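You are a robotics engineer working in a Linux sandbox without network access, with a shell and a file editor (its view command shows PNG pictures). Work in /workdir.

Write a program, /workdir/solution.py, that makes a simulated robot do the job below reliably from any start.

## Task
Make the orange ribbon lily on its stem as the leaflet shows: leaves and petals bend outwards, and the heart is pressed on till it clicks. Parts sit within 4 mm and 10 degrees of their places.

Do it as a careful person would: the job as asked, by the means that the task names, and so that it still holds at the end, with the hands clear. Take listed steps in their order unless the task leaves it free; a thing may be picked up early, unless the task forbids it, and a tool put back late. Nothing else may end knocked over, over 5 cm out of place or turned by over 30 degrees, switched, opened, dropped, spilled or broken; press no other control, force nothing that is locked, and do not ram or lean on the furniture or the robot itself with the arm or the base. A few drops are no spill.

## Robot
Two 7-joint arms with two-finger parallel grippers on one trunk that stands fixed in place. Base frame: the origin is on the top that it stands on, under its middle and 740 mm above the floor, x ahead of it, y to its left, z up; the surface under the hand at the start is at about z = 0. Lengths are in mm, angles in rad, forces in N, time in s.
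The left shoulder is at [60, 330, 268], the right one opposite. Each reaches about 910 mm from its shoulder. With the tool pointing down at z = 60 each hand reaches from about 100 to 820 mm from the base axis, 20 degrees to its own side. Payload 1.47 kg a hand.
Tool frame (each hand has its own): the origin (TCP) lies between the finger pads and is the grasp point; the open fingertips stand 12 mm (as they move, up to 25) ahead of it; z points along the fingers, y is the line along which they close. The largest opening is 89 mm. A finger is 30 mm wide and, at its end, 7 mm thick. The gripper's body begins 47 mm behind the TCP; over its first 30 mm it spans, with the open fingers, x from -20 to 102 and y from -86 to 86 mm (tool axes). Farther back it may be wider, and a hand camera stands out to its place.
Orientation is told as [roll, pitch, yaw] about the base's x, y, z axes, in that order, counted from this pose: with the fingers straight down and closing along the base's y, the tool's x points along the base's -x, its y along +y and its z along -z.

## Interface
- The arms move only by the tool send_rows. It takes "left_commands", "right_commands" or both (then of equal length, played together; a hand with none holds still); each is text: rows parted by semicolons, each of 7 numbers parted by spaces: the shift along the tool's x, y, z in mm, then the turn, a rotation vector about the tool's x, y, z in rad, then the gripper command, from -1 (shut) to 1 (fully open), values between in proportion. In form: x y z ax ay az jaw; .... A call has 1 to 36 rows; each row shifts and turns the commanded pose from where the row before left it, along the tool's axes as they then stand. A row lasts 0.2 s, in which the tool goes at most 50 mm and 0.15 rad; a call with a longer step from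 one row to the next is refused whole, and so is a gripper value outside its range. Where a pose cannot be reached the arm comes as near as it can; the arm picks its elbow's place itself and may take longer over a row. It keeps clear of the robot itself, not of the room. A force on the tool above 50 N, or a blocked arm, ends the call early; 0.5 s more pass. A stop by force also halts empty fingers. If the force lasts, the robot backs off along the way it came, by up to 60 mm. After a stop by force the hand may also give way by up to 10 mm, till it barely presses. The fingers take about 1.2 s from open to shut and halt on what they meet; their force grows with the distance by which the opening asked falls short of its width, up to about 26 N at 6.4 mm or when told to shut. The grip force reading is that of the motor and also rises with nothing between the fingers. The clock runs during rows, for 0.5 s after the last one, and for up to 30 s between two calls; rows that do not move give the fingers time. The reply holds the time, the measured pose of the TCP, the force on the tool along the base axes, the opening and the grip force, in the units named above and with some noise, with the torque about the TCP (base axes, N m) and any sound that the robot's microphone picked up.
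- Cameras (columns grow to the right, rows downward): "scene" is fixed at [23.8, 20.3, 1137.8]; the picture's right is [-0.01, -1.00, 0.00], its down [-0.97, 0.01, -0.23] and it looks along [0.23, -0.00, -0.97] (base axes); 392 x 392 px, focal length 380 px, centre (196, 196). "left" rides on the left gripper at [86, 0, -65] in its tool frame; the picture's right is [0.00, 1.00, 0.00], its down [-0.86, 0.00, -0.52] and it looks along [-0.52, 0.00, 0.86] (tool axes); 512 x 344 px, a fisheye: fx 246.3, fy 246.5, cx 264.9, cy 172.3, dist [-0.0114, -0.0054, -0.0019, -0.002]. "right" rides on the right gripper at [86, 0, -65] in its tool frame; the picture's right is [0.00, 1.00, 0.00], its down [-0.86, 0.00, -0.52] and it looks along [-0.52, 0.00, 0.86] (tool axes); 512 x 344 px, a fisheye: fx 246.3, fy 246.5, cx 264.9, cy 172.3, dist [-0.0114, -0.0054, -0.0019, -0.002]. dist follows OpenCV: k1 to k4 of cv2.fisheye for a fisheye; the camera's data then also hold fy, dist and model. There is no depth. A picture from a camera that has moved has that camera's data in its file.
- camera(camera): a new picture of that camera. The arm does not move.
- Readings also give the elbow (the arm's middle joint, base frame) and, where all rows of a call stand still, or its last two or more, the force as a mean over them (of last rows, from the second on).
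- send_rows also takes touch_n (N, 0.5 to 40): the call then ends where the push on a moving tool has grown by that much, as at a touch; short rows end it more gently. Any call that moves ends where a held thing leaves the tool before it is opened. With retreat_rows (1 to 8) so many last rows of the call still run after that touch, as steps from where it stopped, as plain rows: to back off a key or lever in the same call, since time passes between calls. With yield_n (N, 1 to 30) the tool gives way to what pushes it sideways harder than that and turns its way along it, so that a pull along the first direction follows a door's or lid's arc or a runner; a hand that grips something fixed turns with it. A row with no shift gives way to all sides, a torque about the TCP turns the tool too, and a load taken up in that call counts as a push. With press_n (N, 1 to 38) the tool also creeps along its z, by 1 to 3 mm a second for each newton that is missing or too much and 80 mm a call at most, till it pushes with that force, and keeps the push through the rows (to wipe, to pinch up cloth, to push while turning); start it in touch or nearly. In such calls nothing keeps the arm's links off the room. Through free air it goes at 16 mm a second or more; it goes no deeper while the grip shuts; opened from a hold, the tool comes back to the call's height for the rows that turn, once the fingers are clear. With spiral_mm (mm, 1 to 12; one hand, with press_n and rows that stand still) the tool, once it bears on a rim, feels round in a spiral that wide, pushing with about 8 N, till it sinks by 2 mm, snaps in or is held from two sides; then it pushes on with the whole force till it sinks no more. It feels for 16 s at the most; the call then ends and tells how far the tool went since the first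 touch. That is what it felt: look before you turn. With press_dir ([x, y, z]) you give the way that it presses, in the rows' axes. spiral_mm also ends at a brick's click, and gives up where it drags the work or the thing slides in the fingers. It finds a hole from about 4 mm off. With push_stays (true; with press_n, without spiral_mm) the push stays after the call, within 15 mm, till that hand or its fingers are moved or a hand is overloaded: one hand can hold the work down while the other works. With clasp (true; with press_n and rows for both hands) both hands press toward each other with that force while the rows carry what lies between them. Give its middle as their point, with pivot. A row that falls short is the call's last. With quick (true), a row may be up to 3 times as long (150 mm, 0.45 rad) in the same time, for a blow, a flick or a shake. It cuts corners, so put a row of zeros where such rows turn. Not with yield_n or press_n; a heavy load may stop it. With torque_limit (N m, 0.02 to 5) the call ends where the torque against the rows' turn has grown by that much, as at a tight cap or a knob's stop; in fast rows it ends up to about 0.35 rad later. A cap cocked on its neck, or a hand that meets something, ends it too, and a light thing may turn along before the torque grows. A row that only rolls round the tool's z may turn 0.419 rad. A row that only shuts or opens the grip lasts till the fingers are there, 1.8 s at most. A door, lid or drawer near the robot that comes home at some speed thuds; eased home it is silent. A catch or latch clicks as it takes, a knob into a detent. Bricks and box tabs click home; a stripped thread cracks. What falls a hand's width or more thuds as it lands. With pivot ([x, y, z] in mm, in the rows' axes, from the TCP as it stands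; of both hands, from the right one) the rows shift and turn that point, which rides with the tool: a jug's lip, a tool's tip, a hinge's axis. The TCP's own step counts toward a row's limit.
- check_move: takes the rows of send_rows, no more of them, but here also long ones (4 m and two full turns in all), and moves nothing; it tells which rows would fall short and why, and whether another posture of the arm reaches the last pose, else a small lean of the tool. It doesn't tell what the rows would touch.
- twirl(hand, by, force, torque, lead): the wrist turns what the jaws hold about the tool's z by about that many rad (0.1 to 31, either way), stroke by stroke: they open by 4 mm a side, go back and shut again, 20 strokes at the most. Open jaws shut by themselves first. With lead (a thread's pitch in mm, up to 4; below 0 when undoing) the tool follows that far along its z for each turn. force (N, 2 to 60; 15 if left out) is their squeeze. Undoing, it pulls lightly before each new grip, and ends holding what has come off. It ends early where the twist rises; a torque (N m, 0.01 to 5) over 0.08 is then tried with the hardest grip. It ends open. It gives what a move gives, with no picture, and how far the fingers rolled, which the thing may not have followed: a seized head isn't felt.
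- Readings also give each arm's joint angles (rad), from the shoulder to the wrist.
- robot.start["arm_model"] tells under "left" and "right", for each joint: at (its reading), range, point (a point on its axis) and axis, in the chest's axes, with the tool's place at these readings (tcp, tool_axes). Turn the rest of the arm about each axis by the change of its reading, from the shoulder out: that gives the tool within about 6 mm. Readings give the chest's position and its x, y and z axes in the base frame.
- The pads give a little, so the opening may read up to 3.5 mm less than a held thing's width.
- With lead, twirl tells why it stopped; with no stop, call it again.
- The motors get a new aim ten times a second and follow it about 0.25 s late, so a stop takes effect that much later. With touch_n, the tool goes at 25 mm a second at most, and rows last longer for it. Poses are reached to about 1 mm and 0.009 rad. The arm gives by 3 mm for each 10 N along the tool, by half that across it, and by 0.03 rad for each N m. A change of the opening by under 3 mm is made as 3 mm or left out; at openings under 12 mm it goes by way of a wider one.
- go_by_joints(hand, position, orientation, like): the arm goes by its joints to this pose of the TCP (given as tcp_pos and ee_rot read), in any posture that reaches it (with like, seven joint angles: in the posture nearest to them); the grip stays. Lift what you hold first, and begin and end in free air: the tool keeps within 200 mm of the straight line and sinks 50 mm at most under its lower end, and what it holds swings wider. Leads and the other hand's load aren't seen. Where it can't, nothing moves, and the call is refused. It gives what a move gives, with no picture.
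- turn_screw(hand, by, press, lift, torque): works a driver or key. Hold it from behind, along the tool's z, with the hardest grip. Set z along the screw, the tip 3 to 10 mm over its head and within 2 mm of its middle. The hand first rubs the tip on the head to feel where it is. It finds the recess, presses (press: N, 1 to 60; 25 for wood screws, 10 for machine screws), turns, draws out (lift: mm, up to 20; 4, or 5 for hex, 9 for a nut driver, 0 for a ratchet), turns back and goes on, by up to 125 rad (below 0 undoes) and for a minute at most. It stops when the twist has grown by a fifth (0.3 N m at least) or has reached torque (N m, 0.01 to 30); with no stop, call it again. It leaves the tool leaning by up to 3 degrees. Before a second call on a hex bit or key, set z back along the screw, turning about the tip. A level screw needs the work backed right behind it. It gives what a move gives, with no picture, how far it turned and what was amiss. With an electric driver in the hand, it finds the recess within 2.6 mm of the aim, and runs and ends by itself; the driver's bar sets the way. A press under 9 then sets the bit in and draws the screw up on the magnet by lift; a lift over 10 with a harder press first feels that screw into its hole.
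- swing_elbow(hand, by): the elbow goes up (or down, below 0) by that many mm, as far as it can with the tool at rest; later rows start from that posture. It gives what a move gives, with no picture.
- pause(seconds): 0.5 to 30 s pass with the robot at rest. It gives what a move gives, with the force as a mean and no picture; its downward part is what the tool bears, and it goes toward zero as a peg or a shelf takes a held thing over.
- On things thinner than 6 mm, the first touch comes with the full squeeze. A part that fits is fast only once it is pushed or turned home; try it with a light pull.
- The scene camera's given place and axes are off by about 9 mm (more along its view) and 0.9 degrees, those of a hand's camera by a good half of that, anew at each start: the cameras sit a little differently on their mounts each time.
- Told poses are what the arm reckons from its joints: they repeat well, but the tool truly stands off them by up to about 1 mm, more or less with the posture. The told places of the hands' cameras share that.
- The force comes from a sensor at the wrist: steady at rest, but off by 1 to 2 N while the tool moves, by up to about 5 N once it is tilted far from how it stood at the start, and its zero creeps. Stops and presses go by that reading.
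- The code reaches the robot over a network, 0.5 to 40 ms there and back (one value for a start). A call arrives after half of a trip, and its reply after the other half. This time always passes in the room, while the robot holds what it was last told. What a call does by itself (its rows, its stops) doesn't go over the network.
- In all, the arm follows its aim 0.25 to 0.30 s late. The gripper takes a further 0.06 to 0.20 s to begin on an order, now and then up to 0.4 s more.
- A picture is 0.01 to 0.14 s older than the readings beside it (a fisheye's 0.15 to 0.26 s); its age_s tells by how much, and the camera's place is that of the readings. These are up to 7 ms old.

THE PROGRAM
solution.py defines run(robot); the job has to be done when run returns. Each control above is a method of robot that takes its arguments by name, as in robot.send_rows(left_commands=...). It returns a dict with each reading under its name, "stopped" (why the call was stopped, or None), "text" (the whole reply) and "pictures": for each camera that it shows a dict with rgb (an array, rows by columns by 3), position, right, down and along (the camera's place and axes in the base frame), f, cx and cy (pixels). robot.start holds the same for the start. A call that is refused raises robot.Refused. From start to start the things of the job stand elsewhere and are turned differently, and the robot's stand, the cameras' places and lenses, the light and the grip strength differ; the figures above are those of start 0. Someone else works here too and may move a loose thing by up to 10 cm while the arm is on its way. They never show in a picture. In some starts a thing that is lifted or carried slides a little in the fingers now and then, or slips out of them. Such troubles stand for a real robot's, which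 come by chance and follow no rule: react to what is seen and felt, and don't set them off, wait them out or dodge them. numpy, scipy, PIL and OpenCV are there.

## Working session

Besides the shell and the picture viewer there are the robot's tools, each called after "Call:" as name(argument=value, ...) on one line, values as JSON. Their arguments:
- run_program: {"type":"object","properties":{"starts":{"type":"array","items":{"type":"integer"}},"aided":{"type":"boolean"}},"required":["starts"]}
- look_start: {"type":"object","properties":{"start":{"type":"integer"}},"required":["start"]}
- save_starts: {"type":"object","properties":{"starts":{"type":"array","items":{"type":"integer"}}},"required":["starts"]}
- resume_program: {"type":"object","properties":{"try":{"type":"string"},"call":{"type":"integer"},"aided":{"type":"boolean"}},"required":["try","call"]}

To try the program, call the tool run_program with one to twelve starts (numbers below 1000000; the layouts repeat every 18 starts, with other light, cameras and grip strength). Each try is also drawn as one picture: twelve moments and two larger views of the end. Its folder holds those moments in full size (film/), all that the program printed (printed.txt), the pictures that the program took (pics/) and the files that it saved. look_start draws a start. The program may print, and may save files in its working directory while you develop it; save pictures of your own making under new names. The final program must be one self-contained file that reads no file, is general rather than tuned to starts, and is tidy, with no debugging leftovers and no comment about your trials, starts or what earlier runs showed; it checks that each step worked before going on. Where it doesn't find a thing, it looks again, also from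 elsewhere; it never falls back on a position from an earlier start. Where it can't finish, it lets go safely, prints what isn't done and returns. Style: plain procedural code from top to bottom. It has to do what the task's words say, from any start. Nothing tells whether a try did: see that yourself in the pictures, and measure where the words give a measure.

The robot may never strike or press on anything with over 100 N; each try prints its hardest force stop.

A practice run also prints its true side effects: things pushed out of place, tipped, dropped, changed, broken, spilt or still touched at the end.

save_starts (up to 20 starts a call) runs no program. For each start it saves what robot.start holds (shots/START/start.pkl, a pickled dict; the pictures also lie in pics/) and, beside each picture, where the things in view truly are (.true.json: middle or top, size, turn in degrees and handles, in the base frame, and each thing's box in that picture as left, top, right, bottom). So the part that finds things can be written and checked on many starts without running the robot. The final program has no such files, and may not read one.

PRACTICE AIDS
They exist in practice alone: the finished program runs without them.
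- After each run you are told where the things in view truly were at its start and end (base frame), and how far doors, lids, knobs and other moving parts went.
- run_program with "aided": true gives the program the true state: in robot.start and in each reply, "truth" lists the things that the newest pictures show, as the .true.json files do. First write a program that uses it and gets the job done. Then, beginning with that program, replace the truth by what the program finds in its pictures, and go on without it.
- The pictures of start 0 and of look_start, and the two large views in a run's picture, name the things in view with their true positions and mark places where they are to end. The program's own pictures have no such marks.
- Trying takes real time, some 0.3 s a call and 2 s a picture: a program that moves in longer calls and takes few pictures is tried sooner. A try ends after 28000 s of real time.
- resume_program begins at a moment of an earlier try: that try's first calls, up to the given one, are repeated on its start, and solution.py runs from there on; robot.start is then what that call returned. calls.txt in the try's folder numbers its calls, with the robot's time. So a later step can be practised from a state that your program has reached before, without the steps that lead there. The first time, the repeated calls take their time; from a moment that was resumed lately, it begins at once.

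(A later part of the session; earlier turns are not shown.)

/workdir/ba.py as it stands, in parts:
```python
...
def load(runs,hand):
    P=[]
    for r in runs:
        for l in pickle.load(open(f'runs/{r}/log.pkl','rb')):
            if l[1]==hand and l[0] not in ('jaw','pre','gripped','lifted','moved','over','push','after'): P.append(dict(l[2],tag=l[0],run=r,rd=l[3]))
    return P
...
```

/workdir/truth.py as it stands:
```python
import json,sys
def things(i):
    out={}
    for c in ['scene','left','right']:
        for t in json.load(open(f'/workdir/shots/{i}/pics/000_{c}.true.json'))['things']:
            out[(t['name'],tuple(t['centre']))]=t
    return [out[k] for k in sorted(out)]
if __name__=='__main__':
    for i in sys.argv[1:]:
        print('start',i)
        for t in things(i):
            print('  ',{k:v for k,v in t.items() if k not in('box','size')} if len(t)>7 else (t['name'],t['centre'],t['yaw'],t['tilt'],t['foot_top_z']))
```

View /workdir/v/a.png

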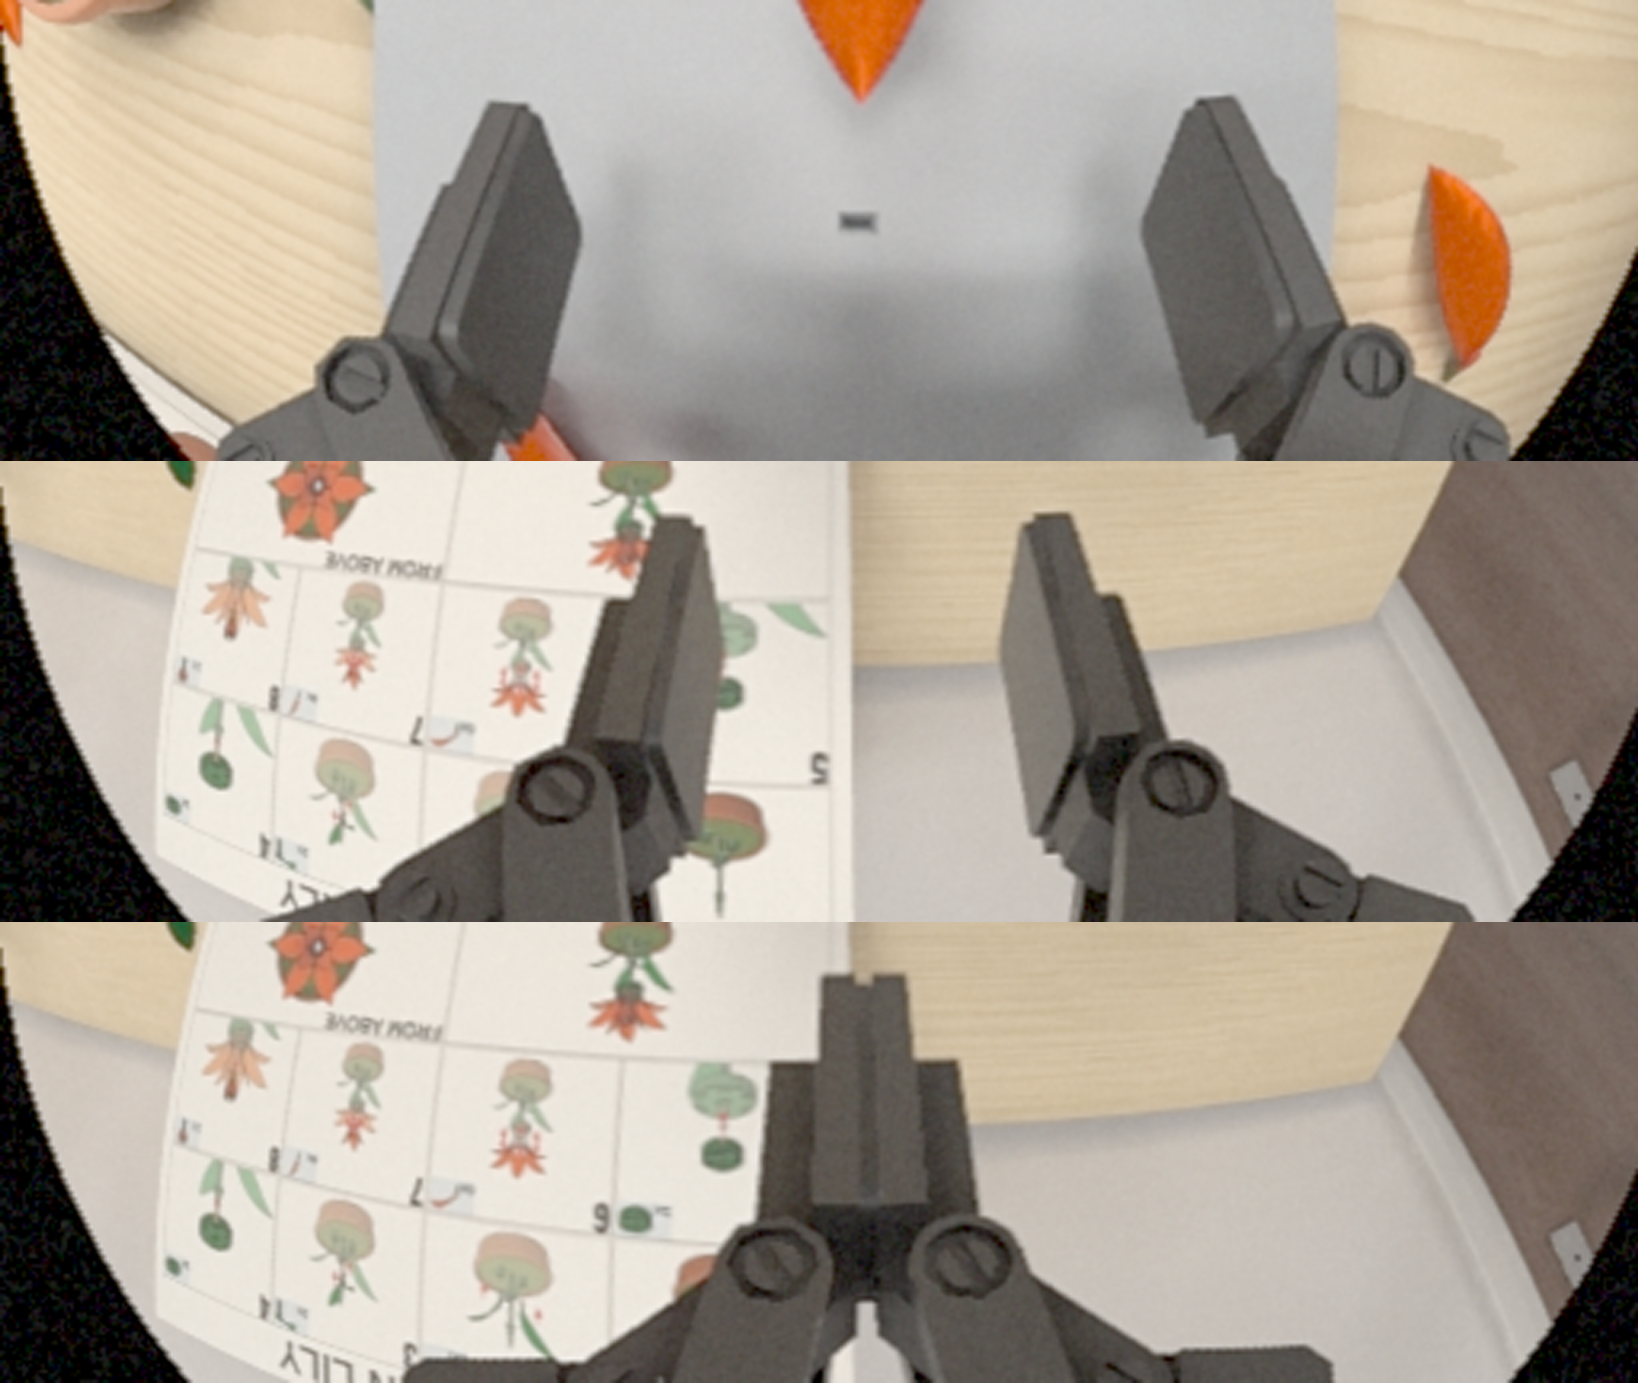

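```bash
cd /workdir; python3 - <<'E'
from truth import *
import numpy as np
for i in range(18):
    s=f'{i}: '
    for t in things(i):
        c=t['centre']; d=min(np.hypot(c[0]-60,c[1]-330),np.hypot(c[0]-60,c[1]+330))
        n=t['name'].split()[0]+('R' if 'ring' in t['name'] else '')
        if t['tilt']<6 and 'satin' in t['name'] and abs(t['yaw'])<20: continue
        s+=f"{n[:3]+n[-1]*('ring' in t['name'])}({c[0]:.0f},{c[1]:.0f},{c[2]:.0f} y{t['yaw']:.0f} t{t['tilt']}{' NEAR%d'%d if d<170 else ''}) "
    print(s)
E
```

```text
0: flo(292,78,86 y-78 t0) larR(186,359,21 y92 t0 NEAR129) lon(501,-248,2 y-56 t70) sho(300,-429,3 y147 t67) smaR(127,0,7 y14 t0) upr(82,-98,2 y-52 t76) wid(140,474,1 y-160 t44 NEAR164) wid(178,200,6 y-54 t37) wid(288,188,3 y157 t62) wid(357,496,1 y-154 t44) wid(415,270,9 y-157 t43) 
1: flo(319,-30,86 y66 t0) larR(348,138,21 y-47 t0) lon(294,-159,2 y37 t70) sho(382,-530,3 y85 t69) smaR(257,332,21 y-180 t0) upr(200,-342,9 y-121 t90 NEAR140) wid(111,138,1 y170 t44) wid(169,42,1 y-64 t44) wid(293,419,1 y104 t44) wid(419,132,8 y135 t33) wid(562,270,1 y78 t44) 
2: flo(341,96,86 y-89 t0) larR(339,542,7 y48 t0) lon(182,-164,2 y-29 t70) sho(388,-335,3 y22 t67) smaR(232,382,21 y-84 t0) upr(464,-173,9 y165 t76) wid(118,477,1 y-148 t44 NEAR158) wid(226,217,1 y141 t44) wid(453,188,1 y-99 t44) wid(465,343,8 y156 t33) wid(596,353,1 y-18 t44) 
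3: flo(376,28,86 y-93 t0) larR(424,488,14 y133 t19) lon(280,-390,2 y19 t70) sho(487,-16,3 y97 t69) smaR(285,271,21 y166 t0) upr(191,-268,8 y-22 t112 NEAR144) wid(232,5,1 y152 t44) wid(262,464,8 y-88 t33) wid(278,175,1 y8 t44) wid(408,266,9 y170 t41) wid(462,380,8 y162 t33) 
4: flo(335,201,86 y160 t0) larR(343,627,13 y-73 t19) lon(154,-222,2 y-140 t70 NEAR143) sho(505,-74,3 y-44 t69) smaR(215,348,7 y-171 t0 NEAR156) upr(498,-41,9 y178 t75) wid(106,626,1 y78 t44) wid(237,408,9 y-25 t43) wid(354,713,1 y-170 t44) wid(439,317,1 y-151 t44) wid(481,556,8 y-125 t33) 
5: flo(324,68,86 y10 t0) larR(203,371,14 y176 t19 NEAR148) lon(512,-124,2 y-36 t70) sho(499,-61,4 y158 t71) smaR(423,474,21 y-81 t0) upr(143,12,2 y15 t76) wid(61,431,1 y-23 t44 NEAR101) wid(168,194,1 y-30 t44) wid(339,326,30 y-90 t0) wid(368,557,1 y165 t44) wid(398,208,1 y9 t44) wid(618,465,1 y-77 t44) 
6: flo(335,-131,86 y-70 t0) larR(213,182,15 y137 t25) lon(493,-388,2 y138 t70) sho(253,-495,3 y39 t67) smaR(153,26,7 y79 t0) upr(473,-167,2 y111 t76) wid(171,273,1 y16 t44 NEAR124) wid(302,20,1 y-36 t44) wid(474,360,1 y85 t44) wid(479,193,8 y116 t33) wid(609,200,1 y3 t44) 
7: flo(369,116,86 y-91 t0) larR(348,305,21 y-53 t0) lon(191,-107,2 y123 t70) sho(420,-301,1 y-53 t45) smaR(246,248,7 y-27 t0) upr(158,-253,2 y103 t76 NEAR124) wid(170,240,1 y72 t44 NEAR142) wid(184,462,1 y137 t44) wid(318,514,8 y-149 t33) wid(382,234,1 y139 t44) wid(462,511,8 y-26 t33) 
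8: flo(322,122,86 y87 t0) larR(472,147,7 y4 t0) lon(250,12,2 y-67 t70) sho(426,-391,3 y89 t67) smaR(222,195,14 y-3 t90) upr(498,-40,2 y41 t76) wid(193,348,1 y102 t44 NEAR134) wid(227,495,1 y111 t44) wid(321,553,1 y67 t44) wid(391,-1,1 y-116 t44) wid(505,447,3 y81 t62) 
9: flo(350,77,86 y32 t0) larR(467,527,13 y-59 t19) lon(509,-203,2 y111 t70) sho(177,-173,3 y-3 t67) smaR(195,307,7 y-96 t0 NEAR136) upr(354,203,2 y137 t76) wid(183,541,1 y146 t44) wid(389,560,1 y-12 t44) wid(469,247,1 y40 t44) wid(497,439,3 y119 t62) 
10: flo(360,23,86 y-176 t0) larR(392,458,7 y-3 t0) lon(226,-181,13 y-43 t92) sho(384,-77,3 y-7 t67) smaR(474,354,21 y-137 t0) upr(262,-438,2 y-169 t76) wid(109,-101,1 y-114 t44) wid(119,192,1 y50 t44 NEAR150) wid(163,458,1 y-172 t44 NEAR164) wid(240,144,1 y143 t44) wid(329,242,30 y-135 t0) wid(585,354,1 y-105 t44) 
11: flo(316,151,86 y170 t0) larR(219,410,18 y-160 t33) lon(439,6,2 y-152 t70) sho(510,-275,3 y70 t67) smaR(188,275,7 y-97 t0 NEAR139) upr(149,52,2 y1 t76) wid(271,528,8 y-65 t33) wid(442,250,1 y161 t44) wid(472,405,8 y-164 t33) wid(625,477,1 y110 t44) 
12: flo(317,91,86 y-32 t0) larR(239,325,21 y161 t0) lon(393,-303,2 y59 t70) sho(506,-228,3 y-46 t69) smaR(159,203,7 y78 t0 NEAR161) upr(441,1,2 y4 t76) wid(158,491,1 y-1 t44) wid(181,260,1 y-176 t44 NEAR139) wid(324,217,1 y-134 t44) wid(452,221,1 y4 t44) wid(462,546,1 y-155 t44) 
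13: flo(324,-83,86 y-79 t0) larR(337,86,7 y173 t0) lon(77,-138,2 y15 t70) sho(512,-507,3 y33 t67) smaR(237,375,7 y98 t0) upr(353,-516,2 y-22 t76) wid(241,49,1 y39 t44) wid(313,340,8 y-131 t33) wid(462,320,8 y-156 t33) wid(471,-15,1 y-41 t44) wid(572,187,1 y-69 t44) 
14: flo(320,20,86 y-90 t0) larR(448,178,21 y-140 t0) lon(197,-66,2 y-120 t70) sho(360,-448,3 y93 t69) smaR(251,436,7 y151 t180) upr(89,-202,2 y48 t76 NEAR131) wid(172,200,1 y-15 t44) wid(201,103,1 y-15 t44) wid(201,337,1 y73 t44 NEAR141) wid(289,147,8 y70 t33) wid(362,457,1 y159 t44) 
15: flo(320,70,86 y-90 t0) larR(275,279,21 y-49 t0) lon(484,-78,2 y149 t70) sho(67,-55,3 y177 t67) smaR(209,471,7 y-39 t0) upr(289,189,2 y71 t76) wid(80,160,1 y25 t44) wid(191,169,1 y115 t44) wid(394,182,1 y31 t44) wid(430,448,8 y-24 t33) wid(488,248,8 y97 t33) 
16: flo(330,62,86 y-86 t0) larR(165,471,14 y100 t20) lon(147,-195,2 y-75 t70 NEAR160) sho(288,-408,3 y157 t67) smaR(384,390,21 y178 t0) upr(92,-62,2 y156 t76) wid(107,196,1 y68 t44 NEAR142) wid(335,179,1 y-166 t44) wid(363,527,1 y-135 t44) wid(454,462,1 y-53 t44) wid(531,393,1 y67 t44) 
17: flo(345,52,86 y97 t0) larR(465,428,13 y100 t18) lon(451,-119,2 y-122 t70) sho(366,-405,3 y97 t69) smaR(520,268,7 y67 t0) upr(181,-54,2 y-121 t76) wid(56,87,1 y-166 t44) wid(219,83,1 y-80 t44) wid(250,208,8 y-3 t33) wid(254,463,1 y-121 t44) wid(333,159,1 y176 t44) 
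```

```bash
cd /workdir; mkdir -p src; cat > src/a_math.py <<'E'
import cv2
import numpy as np
from scipy.spatial import cKDTree
from scipy.spatial.transform import Rotation

HANDS = ("left", "right")
X, Y, Z = np.eye(3)
DOWN = np.diag([-1.0, 1.0, -1.0])


# ---------------------------------------------------------------- poses (4 x 4 matrices, mm and rad)

def unit(v):
    return v / (np.linalg.norm(v, axis=-1, keepdims=True) + 1e-12)


def turn(vector):
    return Rotation.from_rotvec(vector).as_matrix()


def turn_vector(R):
    return Rotation.from_matrix(R).as_rotvec()


def pose(p=(0, 0, 0), R=np.eye(3)):
    T = np.eye(4)
    T[:3, :3], T[:3, 3] = R, p
    return T


def spin(axis, degrees):
    return pose(R=turn(axis * np.radians(degrees)))


def inverse(T):
    return pose(-T[:3, :3].T @ T[:3, 3], T[:3, :3].T)


def apply(T, points):
    return np.asarray(points) @ T[:3, :3].T + T[:3, 3]


def shifted(T, by):
    return pose(T[:3, 3] + by, T[:3, :3])


def frame(p, z, x):
    """The pose at p whose z axis is z and whose x axis lies as near to x as it can."""
    z = unit(np.asarray(z, float))
    y = unit(np.cross(z, x))
    return pose(p, np.column_stack([np.cross(y, z), y, z]))


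def gap(A, B):
    """Distance in mm and angle in degrees between two poses."""
    angle = np.linalg.norm(turn_vector(A[:3, :3].T @ B[:3, :3]))
    return np.linalg.norm(A[:3, 3] - B[:3, 3]), np.degrees(angle)


def angle_about(axis, a, b):
    """The turn about the axis that takes the direction a to the direction b."""
    flat = np.sum(a * b, -1) - np.sum(a * axis, -1) * np.sum(b * axis, -1)
    return np.arctan2(np.sum(np.cross(a, b) * axis, -1), flat)


def times(R, v):
    return (R @ v[..., None])[..., 0]
E
cat > src/kin.py <<'E'
ARMS = {}


def read_arms(start):
    chest = np.array(start["chest position"], float)
    for hand in HANDS:
        told = start["arm_model"][hand]
        ARMS[hand] = dict(at=np.array(told["at"]), range=np.array(told["range"]), axis=unit(np.array(told["axis"])),
                          point=np.array(told["point"]) + chest,
                          tool=frame(np.array(told["tcp"]) + chest, told["tool_axes"][2], told["tool_axes"][0]))


def link_motions(hand, joints):
    """For many postures, how each link has turned and shifted since the start."""
    arm = ARMS[hand]
    R, p = np.eye(3)[None], np.zeros((1, 3))
    motions = []
    for axis, point, angle in zip(arm["axis"], arm["point"], (joints - arm["at"]).T):
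        step = turn(angle[:, None] * axis)
        R, p = R @ step, p + times(R, point - step @ point)
        motions.append((R, p))
    return motions


def cone_turns(axis, a, b, cosine):
    """Both turns about the axis after which the scalar product of a and b has this value."""
    along_a, along_b = np.sum(a * axis, -1), np.sum(b * axis, -1)
    size = np.linalg.norm(np.cross(axis, a), axis=-1) * np.linalg.norm(np.cross(axis, b), axis=-1)
    with np.errstate(invalid="ignore"):
        spread = np.arccos((cosine - along_a * along_b) / (size + 1e-12))
    middle = angle_about(axis, a, b)
    return np.concatenate([middle + spread, middle - spread])


def postures(hand, T):
    """The joint angles that put the tool at T, in closed form for a fan of angles of the last joint."""
    arm = ARMS[hand]
    a, p = arm["axis"], arm["point"]
    G = T @ inverse(arm["tool"])
    t7 = np.linspace(*arm["range"][6], 90) - arm["at"][6]
    R6 = G[:3, :3] @ turn(-t7[:, None] * a[6])
    reach = apply(G, p[6]) + R6 @ (p[4] - p[6]) - p[1]
    fore, upper = p[4] - p[3], p[1] - p[3]
    t4 = cone_turns(a[3], fore, upper, (fore @ fore + upper @ upper - np.sum(reach ** 2, 1)) / 2)
    keep = np.flatnonzero(np.isfinite(t4))
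    t4, t7, R6, reach = t4[keep], t7[keep % 90], R6[keep % 90], unit(reach[keep % 90])
    if not len(keep):
        return np.zeros((0, 7))
    R4 = turn(t4[:, None] * a[3])
    bent = unit(R4 @ fore - upper)
    normal = unit(np.cross(bent, reach))
    R3 = turn(normal * angle_about(normal, bent, reach)[:, None])
    swing = cone_turns(reach, R3 @ R4 @ a[4] if False else times(R3, R4 @ a[4]), R6 @ a[5], 0.0)
    keep = np.flatnonzero(np.isfinite(swing))
    if not len(keep):
        return np.zeros((0, 7))
    rows = keep % len(t4)
    R3 = turn(reach[rows] * swing[keep, None]) @ R3[rows]
    wrist = (R3 @ R4[rows]).transpose(0, 2, 1) @ R6[rows]
    t5 = angle_about(a[4], a[5], wrist @ a[5])
    t6 = -angle_about(a[5], a[4], a[4] @ wrist)
    t2 = np.nan_to_num(cone_turns(a[1], a[2], a[0], R3 @ a[2] @ a[0]))
    R3, R2 = np.concatenate([R3, R3]), turn(t2[:, None] * a[1])
    t1 = angle_about(a[0], R2 @ a[2], R3 @ a[2])
    t3 = -angle_about(a[2], a[0] @ R2, a[0] @ R3)
    joints = np.column_stack([t1, t2, t3, np.tile(np.column_stack([t4[rows], t5, t6, t7[rows]]), (2, 1))])
    joints = (joints + arm["at"] + np.pi) % (2 * np.pi) - np.pi
    return joints[np.all((joints > arm["range"][:, 0]) & (joints < arm["range"][:, 1]), 1)]
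E
sed -i 's/R3 @ R4 @ a\[4\] if False else //' src/kin.py
cat > t.py <<'E'
exec(open('src/a_math.py').read()+open('src/kin.py').read())
import pickle,time
read_arms(pickle.load(open('shots/0/start.pkl','rb')))
for i in range(1,5):
    s=pickle.load(open(f'shots/{i}/start.pkl','rb'))
    for h in HANDS:
        q=np.array([s[h+'_joint angles']]); R,p=link_motions(h,q)[-1]; T=pose(p[0],R[0])@ARMS[h]['tool']
        t=time.time(); Q=postures(h,T); t=time.time()-t
        R,p=link_motions(h,Q)[-1]; e=np.abs(R@ARMS[h]['tool'][:3,3]+p-T[:3,3]).max()
        print(h,(T[:3,3]-s[h+'_tcp_pos']).round(1),len(Q),e.round(2),np.abs(R@ARMS[h]['tool'][:3,:3]-T[:3,:3]).max().round(4),np.abs(Q-q).max(1).min().round(3),round(t,4),s['chest position'])
for h in HANDS:
    a=ARMS[h]
    for k,(R,p) in enumerate(link_motions(h,np.zeros((1,7)))): print(h,k+1,(R[0]@a['axis'][k]).round(2),(R[0]@a['point'][k]+p[0]).round(0))
    print((pose(p[0],R[0])@a['tool']).round(2))
E
python3 t.py
```

```text
left [-0.3 -0.2  0.1] 100 0.03 0.0 0.096 0.0021 [0.1, 0.1, 267.9]
right [-0.4 -0.3  0.4] 137 0.05 0.0 0.036 0.0016 [0.1, 0.1, 267.9]
left [-0.3 -0.1  0.5] 146 0.03 0.0 0.033 0.0017 [0.1, -0.1, 268.0]
right [-1.   0.3  0. ] 105 0.05 0.0 0.128 0.0013 [0.1, -0.1, 268.0]
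left [-0.2  0.   0.7] 135 0.03 0.0 0.035 0.0016 [0.0, 0.1, 267.9]
right [-0.3 -0.2  0.4] 103 0.06 0.0 0.07 0.0012 [0.0, 0.1, 267.9]
left [ 0.2 -0.1  0.8] 86 0.03 0.0 0.037 0.0015 [0.1, -0.1, 268.1]
right [-1.   0.2  0. ] 78 0.05 0.0 0.073 0.0012 [0.1, -0.1, 268.1]
left 1 [ 0.  0. -1.] [ 60. 330. 268.]
left 2 [ 0.  1. -0.] [ 60. 330. 268.]
left 3 [ 0.  0. -1.] [ 60. 330. 561.]
left 4 [0. 1. 0.] [112. 330. 561.]
left 5 [-0.  0. -1.] [ 35. 330. 904.]
left 6 [0. 1. 0.] [ 35. 330. 904.]
left 7 [-0.  0. -1.] [ -41.  330. 1001.]
[[-1.00000e+00 -0.00000e+00  0.00000e+00 -4.12400e+01]
 [ 0.00000e+00 -1.00000e+00 -0.00000e+00  3.30200e+02]
 [ 0.00000e+00 -0.00000e+00  1.00000e+00  1.15059e+03]
 [ 0.00000e+00  0.00000e+00  0.00000e+00  1.00000e+00]]
right 1 [0. 0. 1.] [  60. -330.  268.]
right 2 [-0.  1.  0.] [  60. -330.  268.]
right 3 [-0.  0.  1.] [  60. -330.  561.]
right 4 [-0.  1.  0.] [ 112. -330.  561.]
right 5 [-0. -0.  1.] [  35. -330.  904.]
right 6 [0. 1. 0.] [  35. -330.  904.]
right 7 [-0. -0.  1.] [ -41. -330. 1001.]
[[-1.00000e+00 -0.00000e+00 -0.00000e+00 -4.12200e+01]
 [ 0.00000e+00 -1.00000e+00 -0.00000e+00 -3.29770e+02]
 [-0.00000e+00 -0.00000e+00  1.00000e+00  1.15049e+03]
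 [ 0.00000e+00  0.00000e+00  0.00000e+00  1.00000e+00]]
```

```bash
cd /workdir; cat > xl2.py <<'E'
import pickle
S={}
def rpy(r): return Rotation.from_euler('xyz',r).as_matrix()@DOWN
def init(robot):
    S.update(robot=robot,last=robot.start,log=[],calls=[],jaw={h:1.0 for h in HANDS}); read_arms(robot.start)
    S['cmd']={h:now(h) for h in HANDS}
def now(h): r=S['last']; return pose(r[h+'_tcp_pos'],rpy(r[h+'_ee_rot']))
def keep(r,tag):
    S['last']=r; S['calls'].append((tag,{k:v for k,v in r.items() if k not in('pictures','truth','text')})); return r
def rows_to(A,B,jaw,step=45,astep=.14):
    w=turn_vector(A[:3,:3].T@B[:3,:3]); d=B[:3,3]-A[:3,3]
    n=int(max(1,np.ceil(np.linalg.norm(d)/step),np.ceil(np.linalg.norm(w)/astep))); out=[];R=A[:3,:3]
    for i in range(n): out.append([*(R.T@d/n),*(w/n),jaw]); R=R@turn(w/n)
    return out
def txt(rows): return '; '.join(' '.join(f'{v:.5f}' for v in r) for r in rows)
def move(h,T,jaw=None,step=45,still=2,**kw):
    if jaw is not None: S['jaw'][h]=jaw
    rows=rows_to(S['cmd'][h],T,S['jaw'][h],step)+[[0]*6+[S['jaw'][h]]]*still
    for i in range(0,len(rows),36): r=keep(S['robot'].send_rows(**{h+'_commands':txt(rows[i:i+36])},**kw),('rows',h))
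    S['cmd'][h]=T; g=gap(now(h),T)
    if r['stopped'] or g[0]>2.5: print('OFF',h,T[:3,3].round(),np.round(g,1),r['stopped']); S['cmd'][h]=now(h)
    return r
def skeleton(h,Q):
    a=ARMS[h]; M=link_motions(h,Q); at=lambda k,p:M[k][0]@p+M[k][1]
    z=a['tool'][:3,2]; t=a['tool'][:3,3]; f=a['axis'][4]*np.sign(a['axis'][4]@(a['point'][4]-a['point'][3]))
    return dict(S=a['point'][1],U=at(2,a['point'][2]),E=at(2,a['point'][3]),F=at(3,a['point'][4]-342*f),W=at(3,a['point'][4]),H=at(6,t-247*z),G=at(6,t-90*z),C=at(6,apply(a['tool'],[86,0,-65])))
def segd(P,A,B):
    d=B-A; t=np.clip(np.sum((P-A)*d,-1)/np.sum(d*d,-1),0,1); return np.linalg.norm(P-A-t[...,None]*d,axis=-1)
def best(h,T):
    Q=postures(h,T)
    if not len(Q): return None
    k=skeleton(h,Q); r=ARMS[h]['range']; m=np.minimum(Q-r[:,0],r[:,1]-Q).min(1); base=k['S']*[1,1,0]
    sc=np.min([np.minimum(segd(k[n],base,k['S']),segd(k[n],k['S'],k['U']))-rad for n,rad in(('W',130),('H',120),('G',120),('C',85))],0)
    pole=np.min([np.hypot(*(k[n][:,:2]).T) for n in 'EWHGC'],0)-130
    c=-k['E'][:,2]/300+np.maximum(0,.35-m)*10+np.maximum(0,50-sc)/15+np.maximum(0,40-pole)/10+.2*np.abs(Q[:,2])+.5*np.maximum(0,abs(Q[:,4])-1.5)
    i=c.argmin(); return Q[i],c[i],sc[i]
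def joints_to(h,T,q):
    r=keep(S['robot'].go_by_joints(hand=h,position=list(T[:3,3]),orientation=list(Rotation.from_matrix(T[:3,:3]@DOWN).as_euler('xyz')),like=list(q)),('joints',h)); S['cmd'][h]=T
    print('  joints off',np.abs(np.array(r[h+'_joint angles'])-q).max().round(2),np.round(gap(now(h),T),1))
def check(h,A,B):
    c=S['robot'].check_move(**{h+'_commands':txt(rows_to(A,B,S['jaw'][h],200,.5))}); return 'every row' in c['text'],c['text']
def goto(h,T,high=330):
    b=best(h,T)
    if b is None: print('no ik'); return False
    q=b[0]; q0=np.array(S['last'][h+'_joint angles'])
    A=S['cmd'][h]
    if np.abs(q-q0).max()<1.2 and gap(A,T)[0]<110 and check(h,A,T)[0]: move(h,T); return True
    up=shifted(A,Z*max(0,high-A[2,3]))
    if check(h,A,up)[0]: move(h,up,still=0)
    else: print('cannot rise',check(h,A,up)[1]); move(h,shifted(A,Z*max(0,250-A[2,3])))
    H=shifted(T,Z*max(0,high-T[2,3])); Q=postures(h,H)
    if not len(Q): print('no hover'); return False
    try: joints_to(h,H,Q[np.abs(Q-q).sum(1).argmin()])
    except S['robot'].Refused as e: print('REF',e,np.round(b[1:],1)); return False
    ok,t=check(h,H,T)
    if not ok: print('descent',t,np.round(b[1:],1)); return False
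    move(h,T); print('  posture',q.round(2),np.round(S['last'][h+'_joint angles'],2),np.round(b[1:],1)); return True
CP=np.array([86.,0,-65]); CA=np.array([-.518,0,.8554])
def look_pose(target,dist,az,el):
    R=turn(Z*np.radians(az))@turn(Y*np.radians(el-58.8))@DOWN
    return pose(np.array(target,float)-dist*(R@CA)-R@CP,R)
def snap(h,tag):
    r=S['robot'].camera(camera=h); p=r['pictures'][h]
    S['log'].append((tag,h,p,S['calls'][-1][1])); return p
def done(): pickle.dump(S['log'],open('log.pkl','wb')); pickle.dump(S['calls'],open('calls.pkl','wb'))
def views(h,tag,t,L):
    for az,el,d in L:
        if goto(h,look_pose(t,d,az,el)): snap(h,tag)
E
cat > x4.py <<'E'
def run(robot):
    init(robot)
    for h,sg in(('left',1),('right',-1)):
        o='right' if h=='left' else 'left'
        goto(o,pose([250,-sg*560,380],DOWN))
        views(h,'cal',[480,30,30],[(0,60,400),(0,80,330),(0,45,330),(-40,55,330),(-90,65,330),(-140,80,330),(40,55,330),(90,65,330),(140,80,330),(180,85,300)])
        views(h,'pot',[292,78,140],[(0,85,150),(0,50,150),(-60*sg,35,150),(-110*sg,50,150),(-110*sg,75,150),(60*sg,50,150),(170,55,160)])
        if h=='left':
            views(h,'wide',[288,312,32],[(9,100,150),(9,70,150),(9,45,155),(60,40,155),(99,20,165),(99,50,155),(140,40,160),(189,35,165),(189,65,150),(-81,25,165),(-81,60,150),(-30,60,150)])
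            views(h,'lwide',[357,496,8],[(20,40,150),(20,80,140),(-60,30,150),(-60,65,140),(115,30,150),(115,65,140),(205,40,150),(205,70,140)])
            views(h,'lring',[186,359,25],[(180,80,140),(180,45,140),(-130,35,150),(-130,65,140)])
            views(h,'lupr',[348,-33,8],[(0,60,150),(0,85,145),(180,45,150),(90,40,160),(130,70,150)])
            views(h,'heart',[284,-36,8],[(0,40,150),(0,80,145),(180,45,150),(90,40,150),(90,65,150)])
        else:
            views(h,'upr',[273,-200,45],[(0,95,160),(0,65,165),(0,35,170),(-45,35,170),(-90,25,180),(-90,55,170),(90,25,180),(45,40,170)])
            views(h,'leaf',[377,-195,45],[(0,100,165),(0,65,170),(-45,35,175),(-90,25,185),(-90,55,175),(90,25,185),(90,60,175),(135,40,175),(180,50,175),(-135,45,175)])
            views(h,'lshort',[300,-429,8],[(0,40,150),(0,80,145),(90,40,150),(90,70,140),(180,40,150),(-90,45,150)])
            views(h,'llong',[501,-248,8],[(0,45,160),(0,80,150),(90,35,160),(90,70,150),(180,50,160)])
            views(h,'sring',[127,0,10],[(180,85,140),(180,50,140),(130,40,140),(90,60,140)])
        goto(h,pose([300,sg*300,330],DOWN))
    done()
E
cat src/a_math.py src/kin.py xl2.py x4.py > solution.py
```

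```text
(no output)
```

Call:
run_program(starts=[0,18])

```text
start 0: the program ran to its end; ended at 597 s after 514 calls; force stops 0; side effects: none; picture: runs/006_start0/film.png
truly, at the start (base frame, mm): flower pot middle [292.0, 78.0, 86.0], turned -78.0 degrees; long satin leaf middle [501.0, -248.0, 2.0], turned -56.0 degrees; long satin leaf middle [377.0, -171.0, 41.0], turned 0.0 degrees; short satin leaf middle [367.0, -229.0, 25.0], turned 0.0 degrees; short satin leaf middle [300.0, -429.0, 3.0], turned 147.0 degrees; large petal ring middle [186.0, 359.0, 21.0], turned 92.0 degrees; wide satin petal middle [357.0, 496.0, 1.0], turned -154.0 degrees; wide satin petal middle [288.0, 312.0, 29.0], turned 9.0 degrees; wide satin petal middle [415.0, 270.0, 9.0], turned -157.0 degrees; wide satin petal middle [178.0, 200.0, 6.0], turned -54.0 degrees; wide satin petal middle [288.0, 188.0, 3.0], turned 157.0 degrees; wide satin petal middle [140.0, 474.0, 1.0], turned -160.0 degrees; small petal ring middle [127.0, 0.0, 7.0], turned 14.0 degrees; upright satin petal middle [82.0, -98.0, 2.0], turned -52.0 degrees; upright satin petal middle [273.0, -171.0, 38.0], turned 0.0 degrees; upright satin petal middle [273.0, -229.0, 38.0], turned 0.0 degrees
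truly, at the end (base frame, mm): flower pot middle [292.0, 78.0, 86.0], turned -78.0 degrees; long satin leaf middle [501.0, -248.0, 2.0], turned -56.0 degrees; long satin leaf middle [377.0, -171.0, 41.0], turned 0.0 degrees; short satin leaf middle [367.0, -229.0, 25.0], turned 0.0 degrees; short satin leaf middle [300.0, -429.0, 3.0], turned 147.0 degrees; large petal ring middle [186.0, 359.0, 21.0], turned 92.0 degrees; wide satin petal middle [357.0, 496.0, 1.0], turned -154.0 degrees; wide satin petal middle [288.0, 312.0, 29.0], turned 9.0 degrees; wide satin petal middle [415.0, 270.0, 9.0], turned -157.0 degrees; wide satin petal middle [178.0, 200.0, 6.0], turned -54.0 degrees; wide satin petal middle [288.0, 188.0, 3.0], turned 157.0 degrees; wide satin petal middle [140.0, 474.0, 1.0], turned -160.0 degrees; small petal ring middle [127.0, 0.0, 7.0], turned 14.0 degrees; upright satin petal middle [82.0, -98.0, 2.0], turned -52.0 degrees; upright satin petal middle [273.0, -171.0, 38.0], turned 0.0 degrees; upright satin petal middle [273.0, -229.0, 38.0], turned 0.0 degrees
-0.37  0.6   0.73  1.82 -0.12  1.54 -2.69] [ -1.4 273.6]
  joints off 0.03 [0.3 0.3]
  posture [ 1.14 -0.23 -0.76  2.52 -0.15  0.89 -2.64] [ 1.   -0.2  -0.63  2.52 -0.1   0.9  -2.68] [ -1.7 184.5]
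  joints off 0.01 [0.3 0.4]
  posture [ 0.68 -0.29  0.04  2.72 -0.59  0.78 -1.2 ] [ 0.74 -0.3  -0.02  2.71 -0.61  0.79 -1.19] [ -1.9 134.6]
  joints off 0.0 [0.4 0.2]
  posture [-0.03 -0.24 -0.06  2.7   0.76  0.9   0.93] [-0.   -0.24 -0.09  2.7   0.75  0.9   0.93] [ -1.9 138.9]
  joints off 0.07 [0.3 0.1]
  posture [ 1.48 -0.03 -1.01  2.34 -0.12  1.05 -0.24] [ 1.43 -0.04 -0.96  2.35 -0.12  1.05 -0.24] [ -1.7 221.6]
  joints off 0.03 [0.6 0.3]
  posture [-0.81 -0.19 -0.03  2.81 -2.45 -0.38 -1.48] [-0.57 -0.19 -0.23  2.79 -2.57 -0.35 -1.32] [-1.4 61.8]
REF it found no way there; nothing moved [ -1.5 151.8]
  joints off 0.01 [0.3 0.2]
  posture [-0.7  -0.24  0.09  2.79  0.4   0.82  0.65] [-0.7  -0.25  0.09  2.8   0.4   0.83  0.66] [ -1.9 112.2]
  joints off 0.09 [0.7 0.1]
  posture [-0.63  0.1   0.65  2.56  2.66 -0.57 -1.13] [-0.29  0.08  0.29  2.55  2.72 -0.55 -1.2 ] [ -1.1 118.2]
  joints off 0.01 [0.5 0.1]
  posture [-0.49 -0.13  0.19  2.66 -0.09  0.92 -0.24] [-0.51 -0.13  0.21  2.66 -0.09  0.92 -0.24] [ -1.8 149.9]
  joints off 0.03 [0.3 0.2]
  posture [-0.29  0.06  0.27  2.55  2.67 -0.59  1.96] [-0.16  0.05  0.15  2.55  2.68 -0.59  1.94] [ -1.2 119.7]
  joints off 0.06 [0.5 0.3]
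  posture [-0.87  0.09  1.03  2.56 -0.38  0.31 -2.64] [ 0.01  0.04  0.18  2.58 -0.17  0.29 -2.8 ] [ -1.7 174.8]
  joints off 0.1 [0.3 0.2]
  posture [-0.08  0.2   0.06  2.31  0.62  0.75  1.06] [ 0.05  0.2  -0.07  2.31  0.65  0.76  1.04] [ -1.8 228.2]
  joints off 0.04 [0.5 0.1]
  posture [ 0.08  0.28  0.1   2.13 -0.    0.89  0.17] [ 0.06  0.28  0.12  2.13 -0.01  0.89  0.18] [ -1.8 254.4]
  joints off 0.03 [0.7 0.3]
descent right hand would fall short: row 2 (row 2: the arm would meet the robot's body; short by 124.0 mm and 0.0 rad; no clear posture reaches the last pose from here; it does with the tool turned by [-0.175, 0.192, -0.087] rad about the base axes) [ 13.4 145.7]
  joints off 0.07 [0.7 0.3]
  posture [ 1.54 -0.1  -0.22  2.68  0.22  0.61  1.13] [ 1.44 -0.1  -0.12  2.68  0.24  0.61  1.12] [  1.6 143. ]
  joints off 0.02 [0.4 0.3]
  posture [-0.29  0.68  1.62  2.58 -0.95  0.89 -2.64] [-0.26  1.05  1.64  2.54 -1.2   1.2  -2.49] [  2.9 171.2]
  joints off 0.01 [0.4 0.2]
  posture [ 0.74 -0.91 -0.37  2.4  -0.29  1.61 -2.64] [ 0.75 -0.91 -0.36  2.4  -0.29  1.62 -2.64] [ -1.6 116.9]

start 18: the program ran to its end; ended at 635 s after 519 calls; force stops 0; side effects: none; picture: runs/006_start18/film.png
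truly, at the start (base frame, mm): flower pot middle [292.0, 78.0, 86.0], turned -78.0 degrees; long satin leaf middle [501.0, -248.0, 2.0], turned -56.0 degrees; long satin leaf middle [377.0, -171.0, 41.0], turned 0.0 degrees; short satin leaf middle [367.0, -229.0, 25.0], turned 0.0 degrees; short satin leaf middle [300.0, -429.0, 3.0], turned 147.0 degrees; large petal ring middle [186.0, 359.0, 21.0], turned 92.0 degrees; wide satin petal middle [357.0, 496.0, 1.0], turned -154.0 degrees; wide satin petal middle [288.0, 312.0, 29.0], turned 9.0 degrees; wide satin petal middle [415.0, 270.0, 9.0], turned -157.0 degrees; wide satin petal middle [178.0, 200.0, 6.0], turned -54.0 degrees; wide satin petal middle [288.0, 188.0, 3.0], turned 157.0 degrees; wide satin petal middle [140.0, 474.0, 1.0], turned -160.0 degrees; small petal ring middle [127.0, 0.0, 7.0], turned 14.0 degrees; upright satin petal middle [82.0, -98.0, 2.0], turned -52.0 degrees; upright satin petal middle [273.0, -171.0, 38.0], turned 0.0 degrees; upright satin petal middle [273.0, -229.0, 38.0], turned 0.0 degrees
truly, at the end (base frame, mm): flower pot middle [292.0, 78.0, 86.0], turned -78.0 degrees; long satin leaf middle [501.0, -248.0, 2.0], turned -56.0 degrees; long satin leaf middle [377.0, -171.0, 41.0], turned 0.0 degrees; short satin leaf middle [367.0, -229.0, 25.0], turned 0.0 degrees; short satin leaf middle [300.0, -429.0, 3.0], turned 147.0 degrees; large petal ring middle [186.0, 359.0, 21.0], turned 92.0 degrees; wide satin petal middle [357.0, 496.0, 1.0], turned -154.0 degrees; wide satin petal middle [288.0, 312.0, 29.0], turned 9.0 degrees; wide satin petal middle [415.0, 270.0, 9.0], turned -157.0 degrees; wide satin petal middle [178.0, 200.0, 6.0], turned -54.0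 degrees; wide satin petal middle [288.0, 188.0, 3.0], turned 157.0 degrees; small petal ring middle [127.0, 0.0, 7.0], turned 14.0 degrees; upright satin petal middle [82.0, -98.0, 2.0], turned -52.0 degrees; upright satin petal middle [273.0, -171.0, 38.0], turned 0.0 degrees; upright satin petal middle [273.0, -229.0, 38.0], turned 0.0 degrees; upright satin petal middle [356.0, -31.0, 2.0], turned -20.0 degrees
]
  posture [ 1.14 -0.23 -0.76  2.52 -0.15  0.89 -2.64] [ 1.   -0.21 -0.63  2.53 -0.11  0.89 -2.68] [ -1.7 184.5]
  joints off 0.01 [0.6 0.2]
  posture [ 0.68 -0.3   0.03  2.72 -0.59  0.78 -1.2 ] [ 0.74 -0.3  -0.01  2.71 -0.61  0.8  -1.18] [ -1.9 134.5]
  joints off 0.0 [0.7 0.3]
  posture [-0.03 -0.24 -0.06  2.7   0.76  0.9   0.93] [-0.   -0.24 -0.09  2.7   0.76  0.9   0.93] [ -1.9 138.9]
  joints off 0.09 [0.5 0.2]
  posture [ 1.45 -0.03 -0.98  2.35 -0.12  1.05 -0.24] [ 1.42 -0.04 -0.95  2.35 -0.12  1.04 -0.24] [ -1.7 221.6]
  joints off 0.01 [0.6 0.2]
  posture [-0.82 -0.19 -0.03  2.81 -2.45 -0.38 -1.48] [-0.58 -0.19 -0.22  2.79 -2.57 -0.36 -1.32] [-1.4 61.7]
  joints off 0.04 [0.4 0.1]
  posture [ 1.31  0.32 -1.56  2.56  0.25  0.96  2.64] [ 1.3   0.61 -1.54  2.54  0.56  1.07  2.39] [ -1.5 151.6]
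  joints off 0.01 [0.7 0.2]
  posture [-0.7  -0.24  0.09  2.79  0.4   0.83  0.65] [-0.7  -0.25  0.09  2.79  0.4   0.83  0.66] [ -1.9 112.3]
  joints off 0.08 [0.2 0.2]
  posture [-0.65  0.09  0.67  2.56  2.66 -0.57 -1.13] [-0.29  0.09  0.29  2.55  2.72 -0.56 -1.21] [ -1.1 118.1]
  joints off 0.03 [0.4 0.3]
  posture [-0.49 -0.13  0.18  2.66 -0.09  0.92 -0.24] [-0.55 -0.13  0.25  2.66 -0.09  0.92 -0.25] [ -1.8 149.9]
  joints off 0.0 [0.3 0.2]
  posture [-0.31  0.05  0.3   2.55  2.67 -0.59  1.96] [-0.36  0.06  0.35  2.55  2.66 -0.6   1.96] [ -1.2 119.7]
  joints off 0.07 [0.7 0.2]
  posture [-0.89  0.09  1.05  2.56 -0.38  0.31 -2.64] [-0.03  0.04  0.22  2.58 -0.19  0.29 -2.78] [ -1.6 174.7]
  joints off 0.09 [0.3 0.2]
  posture [-0.08  0.2   0.06  2.31  0.62  0.75  1.06] [ 0.05  0.2  -0.08  2.3   0.65  0.77  1.04] [ -1.8 228.1]
  joints off 0.0 [0.5 0.2]
  posture [ 0.08  0.28  0.1   2.13 -0.    0.89  0.17] [ 0.02  0.28  0.15  2.13 -0.02  0.89  0.19] [ -1.8 254.4]
  joints off 0.02 [0.8 0.3]
descent right hand would fall short: row 2 (row 2: the arm would meet the robot's body; short by 125.0 mm and 0.0 rad; no clear posture reaches the last pose from here; it does with the tool turned by [-0.175, 0.192, -0.087] rad about the base axes) [ 13.4 145.7]
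  joints off 0.07 [0.5 0.4]
  posture [ 1.53 -0.1  -0.21  2.69  0.22  0.61  1.13] [ 1.44 -0.1  -0.12  2.69  0.24  0.61  1.12] [  1.6 143.1]
  joints off 0.01 [0.5 0.2]
  posture [-0.3   0.68  1.62  2.58 -0.94  0.9  -2.64] [-0.26  1.03  1.64  2.54 -1.19  1.19 -2.49] [  2.9 171.1]
  joints off 0.0 [0.5 0.2]
  posture [ 0.74 -0.91 -0.37  2.4  -0.29  1.62 -2.64] [ 0.75 -0.9  -0.37  2.4  -0.29  1.62 -2.64] [ -1.6 116.9]
```

```bash
cd /workdir; ls runs; f=runs/006_start0/printed.txt; grep -v -E '^  (posture|joints)' $f | cut -c1-220; grep '^  joints' $f | awk '{print $3}' | tr '\n' ' '; grep '^  posture' $f | head -24
```

```text
002_start1
003_start0
004_start0
005_start0
006_start0
006_start18
REF it found no way there; nothing moved [ -1.9 152. ]
no ik
REF it found no way there; nothing moved [-0.9 55.8]
descent left hand would fall short: row 1, 2 (row 1: the arm would meet the robot's body; short by 58.0 mm and 0.0 rad; no clear posture reaches the last pose from here) [  5.  -12.3]
REF it found no way there; nothing moved [ -1.7 196.9]
REF it found no way there; nothing moved [ -1.5 151.8]
descent right hand would fall short: row 2 (row 2: the arm would meet the robot's body; short by 124.0 mm and 0.0 rad; no clear posture reaches the last pose from here; it does with the tool turned by [-0.175, 0.192, -0.
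0.01 0.02 0.1 0.01 0.02 0.07 0.07 0.04 0.1 0.01 0.04 0.05 0.01 0.06 0.06 0.01 0.02 0.11 0.0 0.02 0.1 0.05 0.08 0.02 0.04 0.07 0.03 0.03 0.02 0.01 0.05 0.08 0.1 0.05 0.07 0.02 0.01 0.02 0.12 0.04 0.01 0.04 0.06 0.02 0.14 0.17 0.4 0.08 0.03 0.01 0.08 0.1 0.01 0.03 0.03 0.01 0.0 0.07 0.03 0.01 0.09 0.01 0.03 0.06 0.1 0.04 0.03 0.07 0.02 0.01   posture [-0.95 -0.59  0.05  2.13  0.03  1.59  2.23] [-0.94 -0.59  0.04  2.13  0.02  1.59  2.24] [ -1.8 223.1]
  posture [ 0.83 -0.16 -0.05  1.98  0.01  1.34 -2.37] [ 0.81 -0.16 -0.04  1.98  0.01  1.34 -2.37] [ -1.9 267.6]
  posture [ 0.6   0.42 -0.09  1.36  0.21  1.68 -2.64] [ 0.66  0.42 -0.17  1.37  0.24  1.69 -2.66] [ -1.7 269.5]
  posture [ 0.95 -0.28 -0.05  2.4  -0.26  0.89 -2.09] [ 0.92 -0.28 -0.02  2.4  -0.25  0.89 -2.1 ] [ -1.9 210.7]
  posture [-0.6  -0.51  1.04  2.24  0.5   1.16  2.64] [-0.62 -0.52  1.06  2.23  0.51  1.17  2.63] [ -1.6 239.6]
  posture [ 0.93  0.1  -0.17  1.87 -0.38  1.16  1.61] [ 0.99  0.1  -0.23  1.87 -0.38  1.16  1.61] [ -1.8 272.6]
  posture [ 0.49  0.1   0.36  1.89 -0.11  1.16 -1.54] [ 0.26  0.11  0.61  1.89 -0.14  1.16 -1.52] [ -1.8 271.9]
  posture [ 0.66 -0.11  0.08  2.28 -0.47  0.68  1.06] [ 0.59 -0.12  0.14  2.28 -0.47  0.68  1.06] [ -1.9 233.3]
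  posture [-0.77 -0.01  1.36  2.13  0.26  1.4  -2.64] [-0.57 -0.01  1.17  2.14  0.26  1.4  -2.64] [ -1.6 249. ]
  posture [ 0.9  -0.49 -0.    2.6  -0.15  0.94 -2.16] [ 0.85 -0.49  0.05  2.6  -0.12  0.94 -2.18] [ -1.8 164.9]
  posture [-0.39 -0.48  0.75  2.49 -2.32 -0.85 -1.2 ] [-0.3  -0.44  0.7   2.48 -2.38 -0.82 -1.14] [ -1.3 139.5]
  posture [ 0.78 -0.46 -0.04  2.57  0.15  0.97  1.89] [ 0.77 -0.46 -0.03  2.57  0.16  0.98  1.88] [ -1.8 172.8]
  posture [ 0.82 -0.36  0.09  2.46 -0.12  1.1  -1.13] [ 0.76 -0.36  0.14  2.46 -0.1   1.09 -1.15] [ -1.9 197.4]
  posture [ 0.73 -0.37  0.06  2.44  0.07  1.12  0.58] [ 0.66 -0.37  0.13  2.44  0.09  1.12  0.56] [ -1.9 202.2]
  posture [-1.2   0.58  1.2   2.28 -0.34  1.41 -2.64] [-1.3   0.8   1.33  2.26 -0.5   1.5  -2.48] [ -1.4 169.3]
  posture [ 0.77 -0.51 -0.79  2.8  -0.38  0.95 -2.64] [ 0.78 -0.52 -0.8   2.8  -0.39  0.96 -2.64] [-1.6 94.4]
  posture [ 0.85 -0.4  -0.41  2.81  2.58 -0.57  1.06] [ 0.93 -0.42 -0.47  2.82  2.52 -0.59  1.13] [-0.6 40. ]
  posture [ 1.86 -0.3  -1.4   2.55  2.56 -0.83  2.64] [ 1.8  -0.19 -1.39  2.53  2.68 -0.79  2.5 ] [ -1.  113.9]
  posture [ 0.14 -0.32  0.1   2.74 -0.13  1.02 -0.38] [ 0.22 -0.32  0.02  2.74 -0.16  1.03 -0.35] [ -1.9 128.7]
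  posture [ 1.43 -0.52 -0.97  2.76  2.38 -0.75 -1.89] [ 1.43 -0.53 -0.97  2.77  2.38 -0.76 -1.88] [-1.2 78.2]
  posture [-0.79  0.19  0.01  2.55 -2.52 -0.88 -2.71] [-0.79  0.18  0.01  2.55 -2.52 -0.88 -2.72] [ -1.2 105.8]
  posture [ 1.75 -0.54 -1.3   2.61  2.41 -0.85 -0.38] [ 1.78 -0.62 -1.3   2.62  2.33 -0.91 -0.3 ] [ -1.  111.9]
  posture [-2.32 -0.42  1.43  2.68 -1.87 -0.59 -1.61] [-2.31 -0.4   1.43  2.67 -1.88 -0.58 -1.6 ] [ -1.3 127.1]
  posture [ 0.61  0.54 -1.12  2.23  0.47  1.11  2.64] [ 0.75  0.8  -1.31  2.2   0.71  1.25  2.46] [ -1.5 231.4]
```

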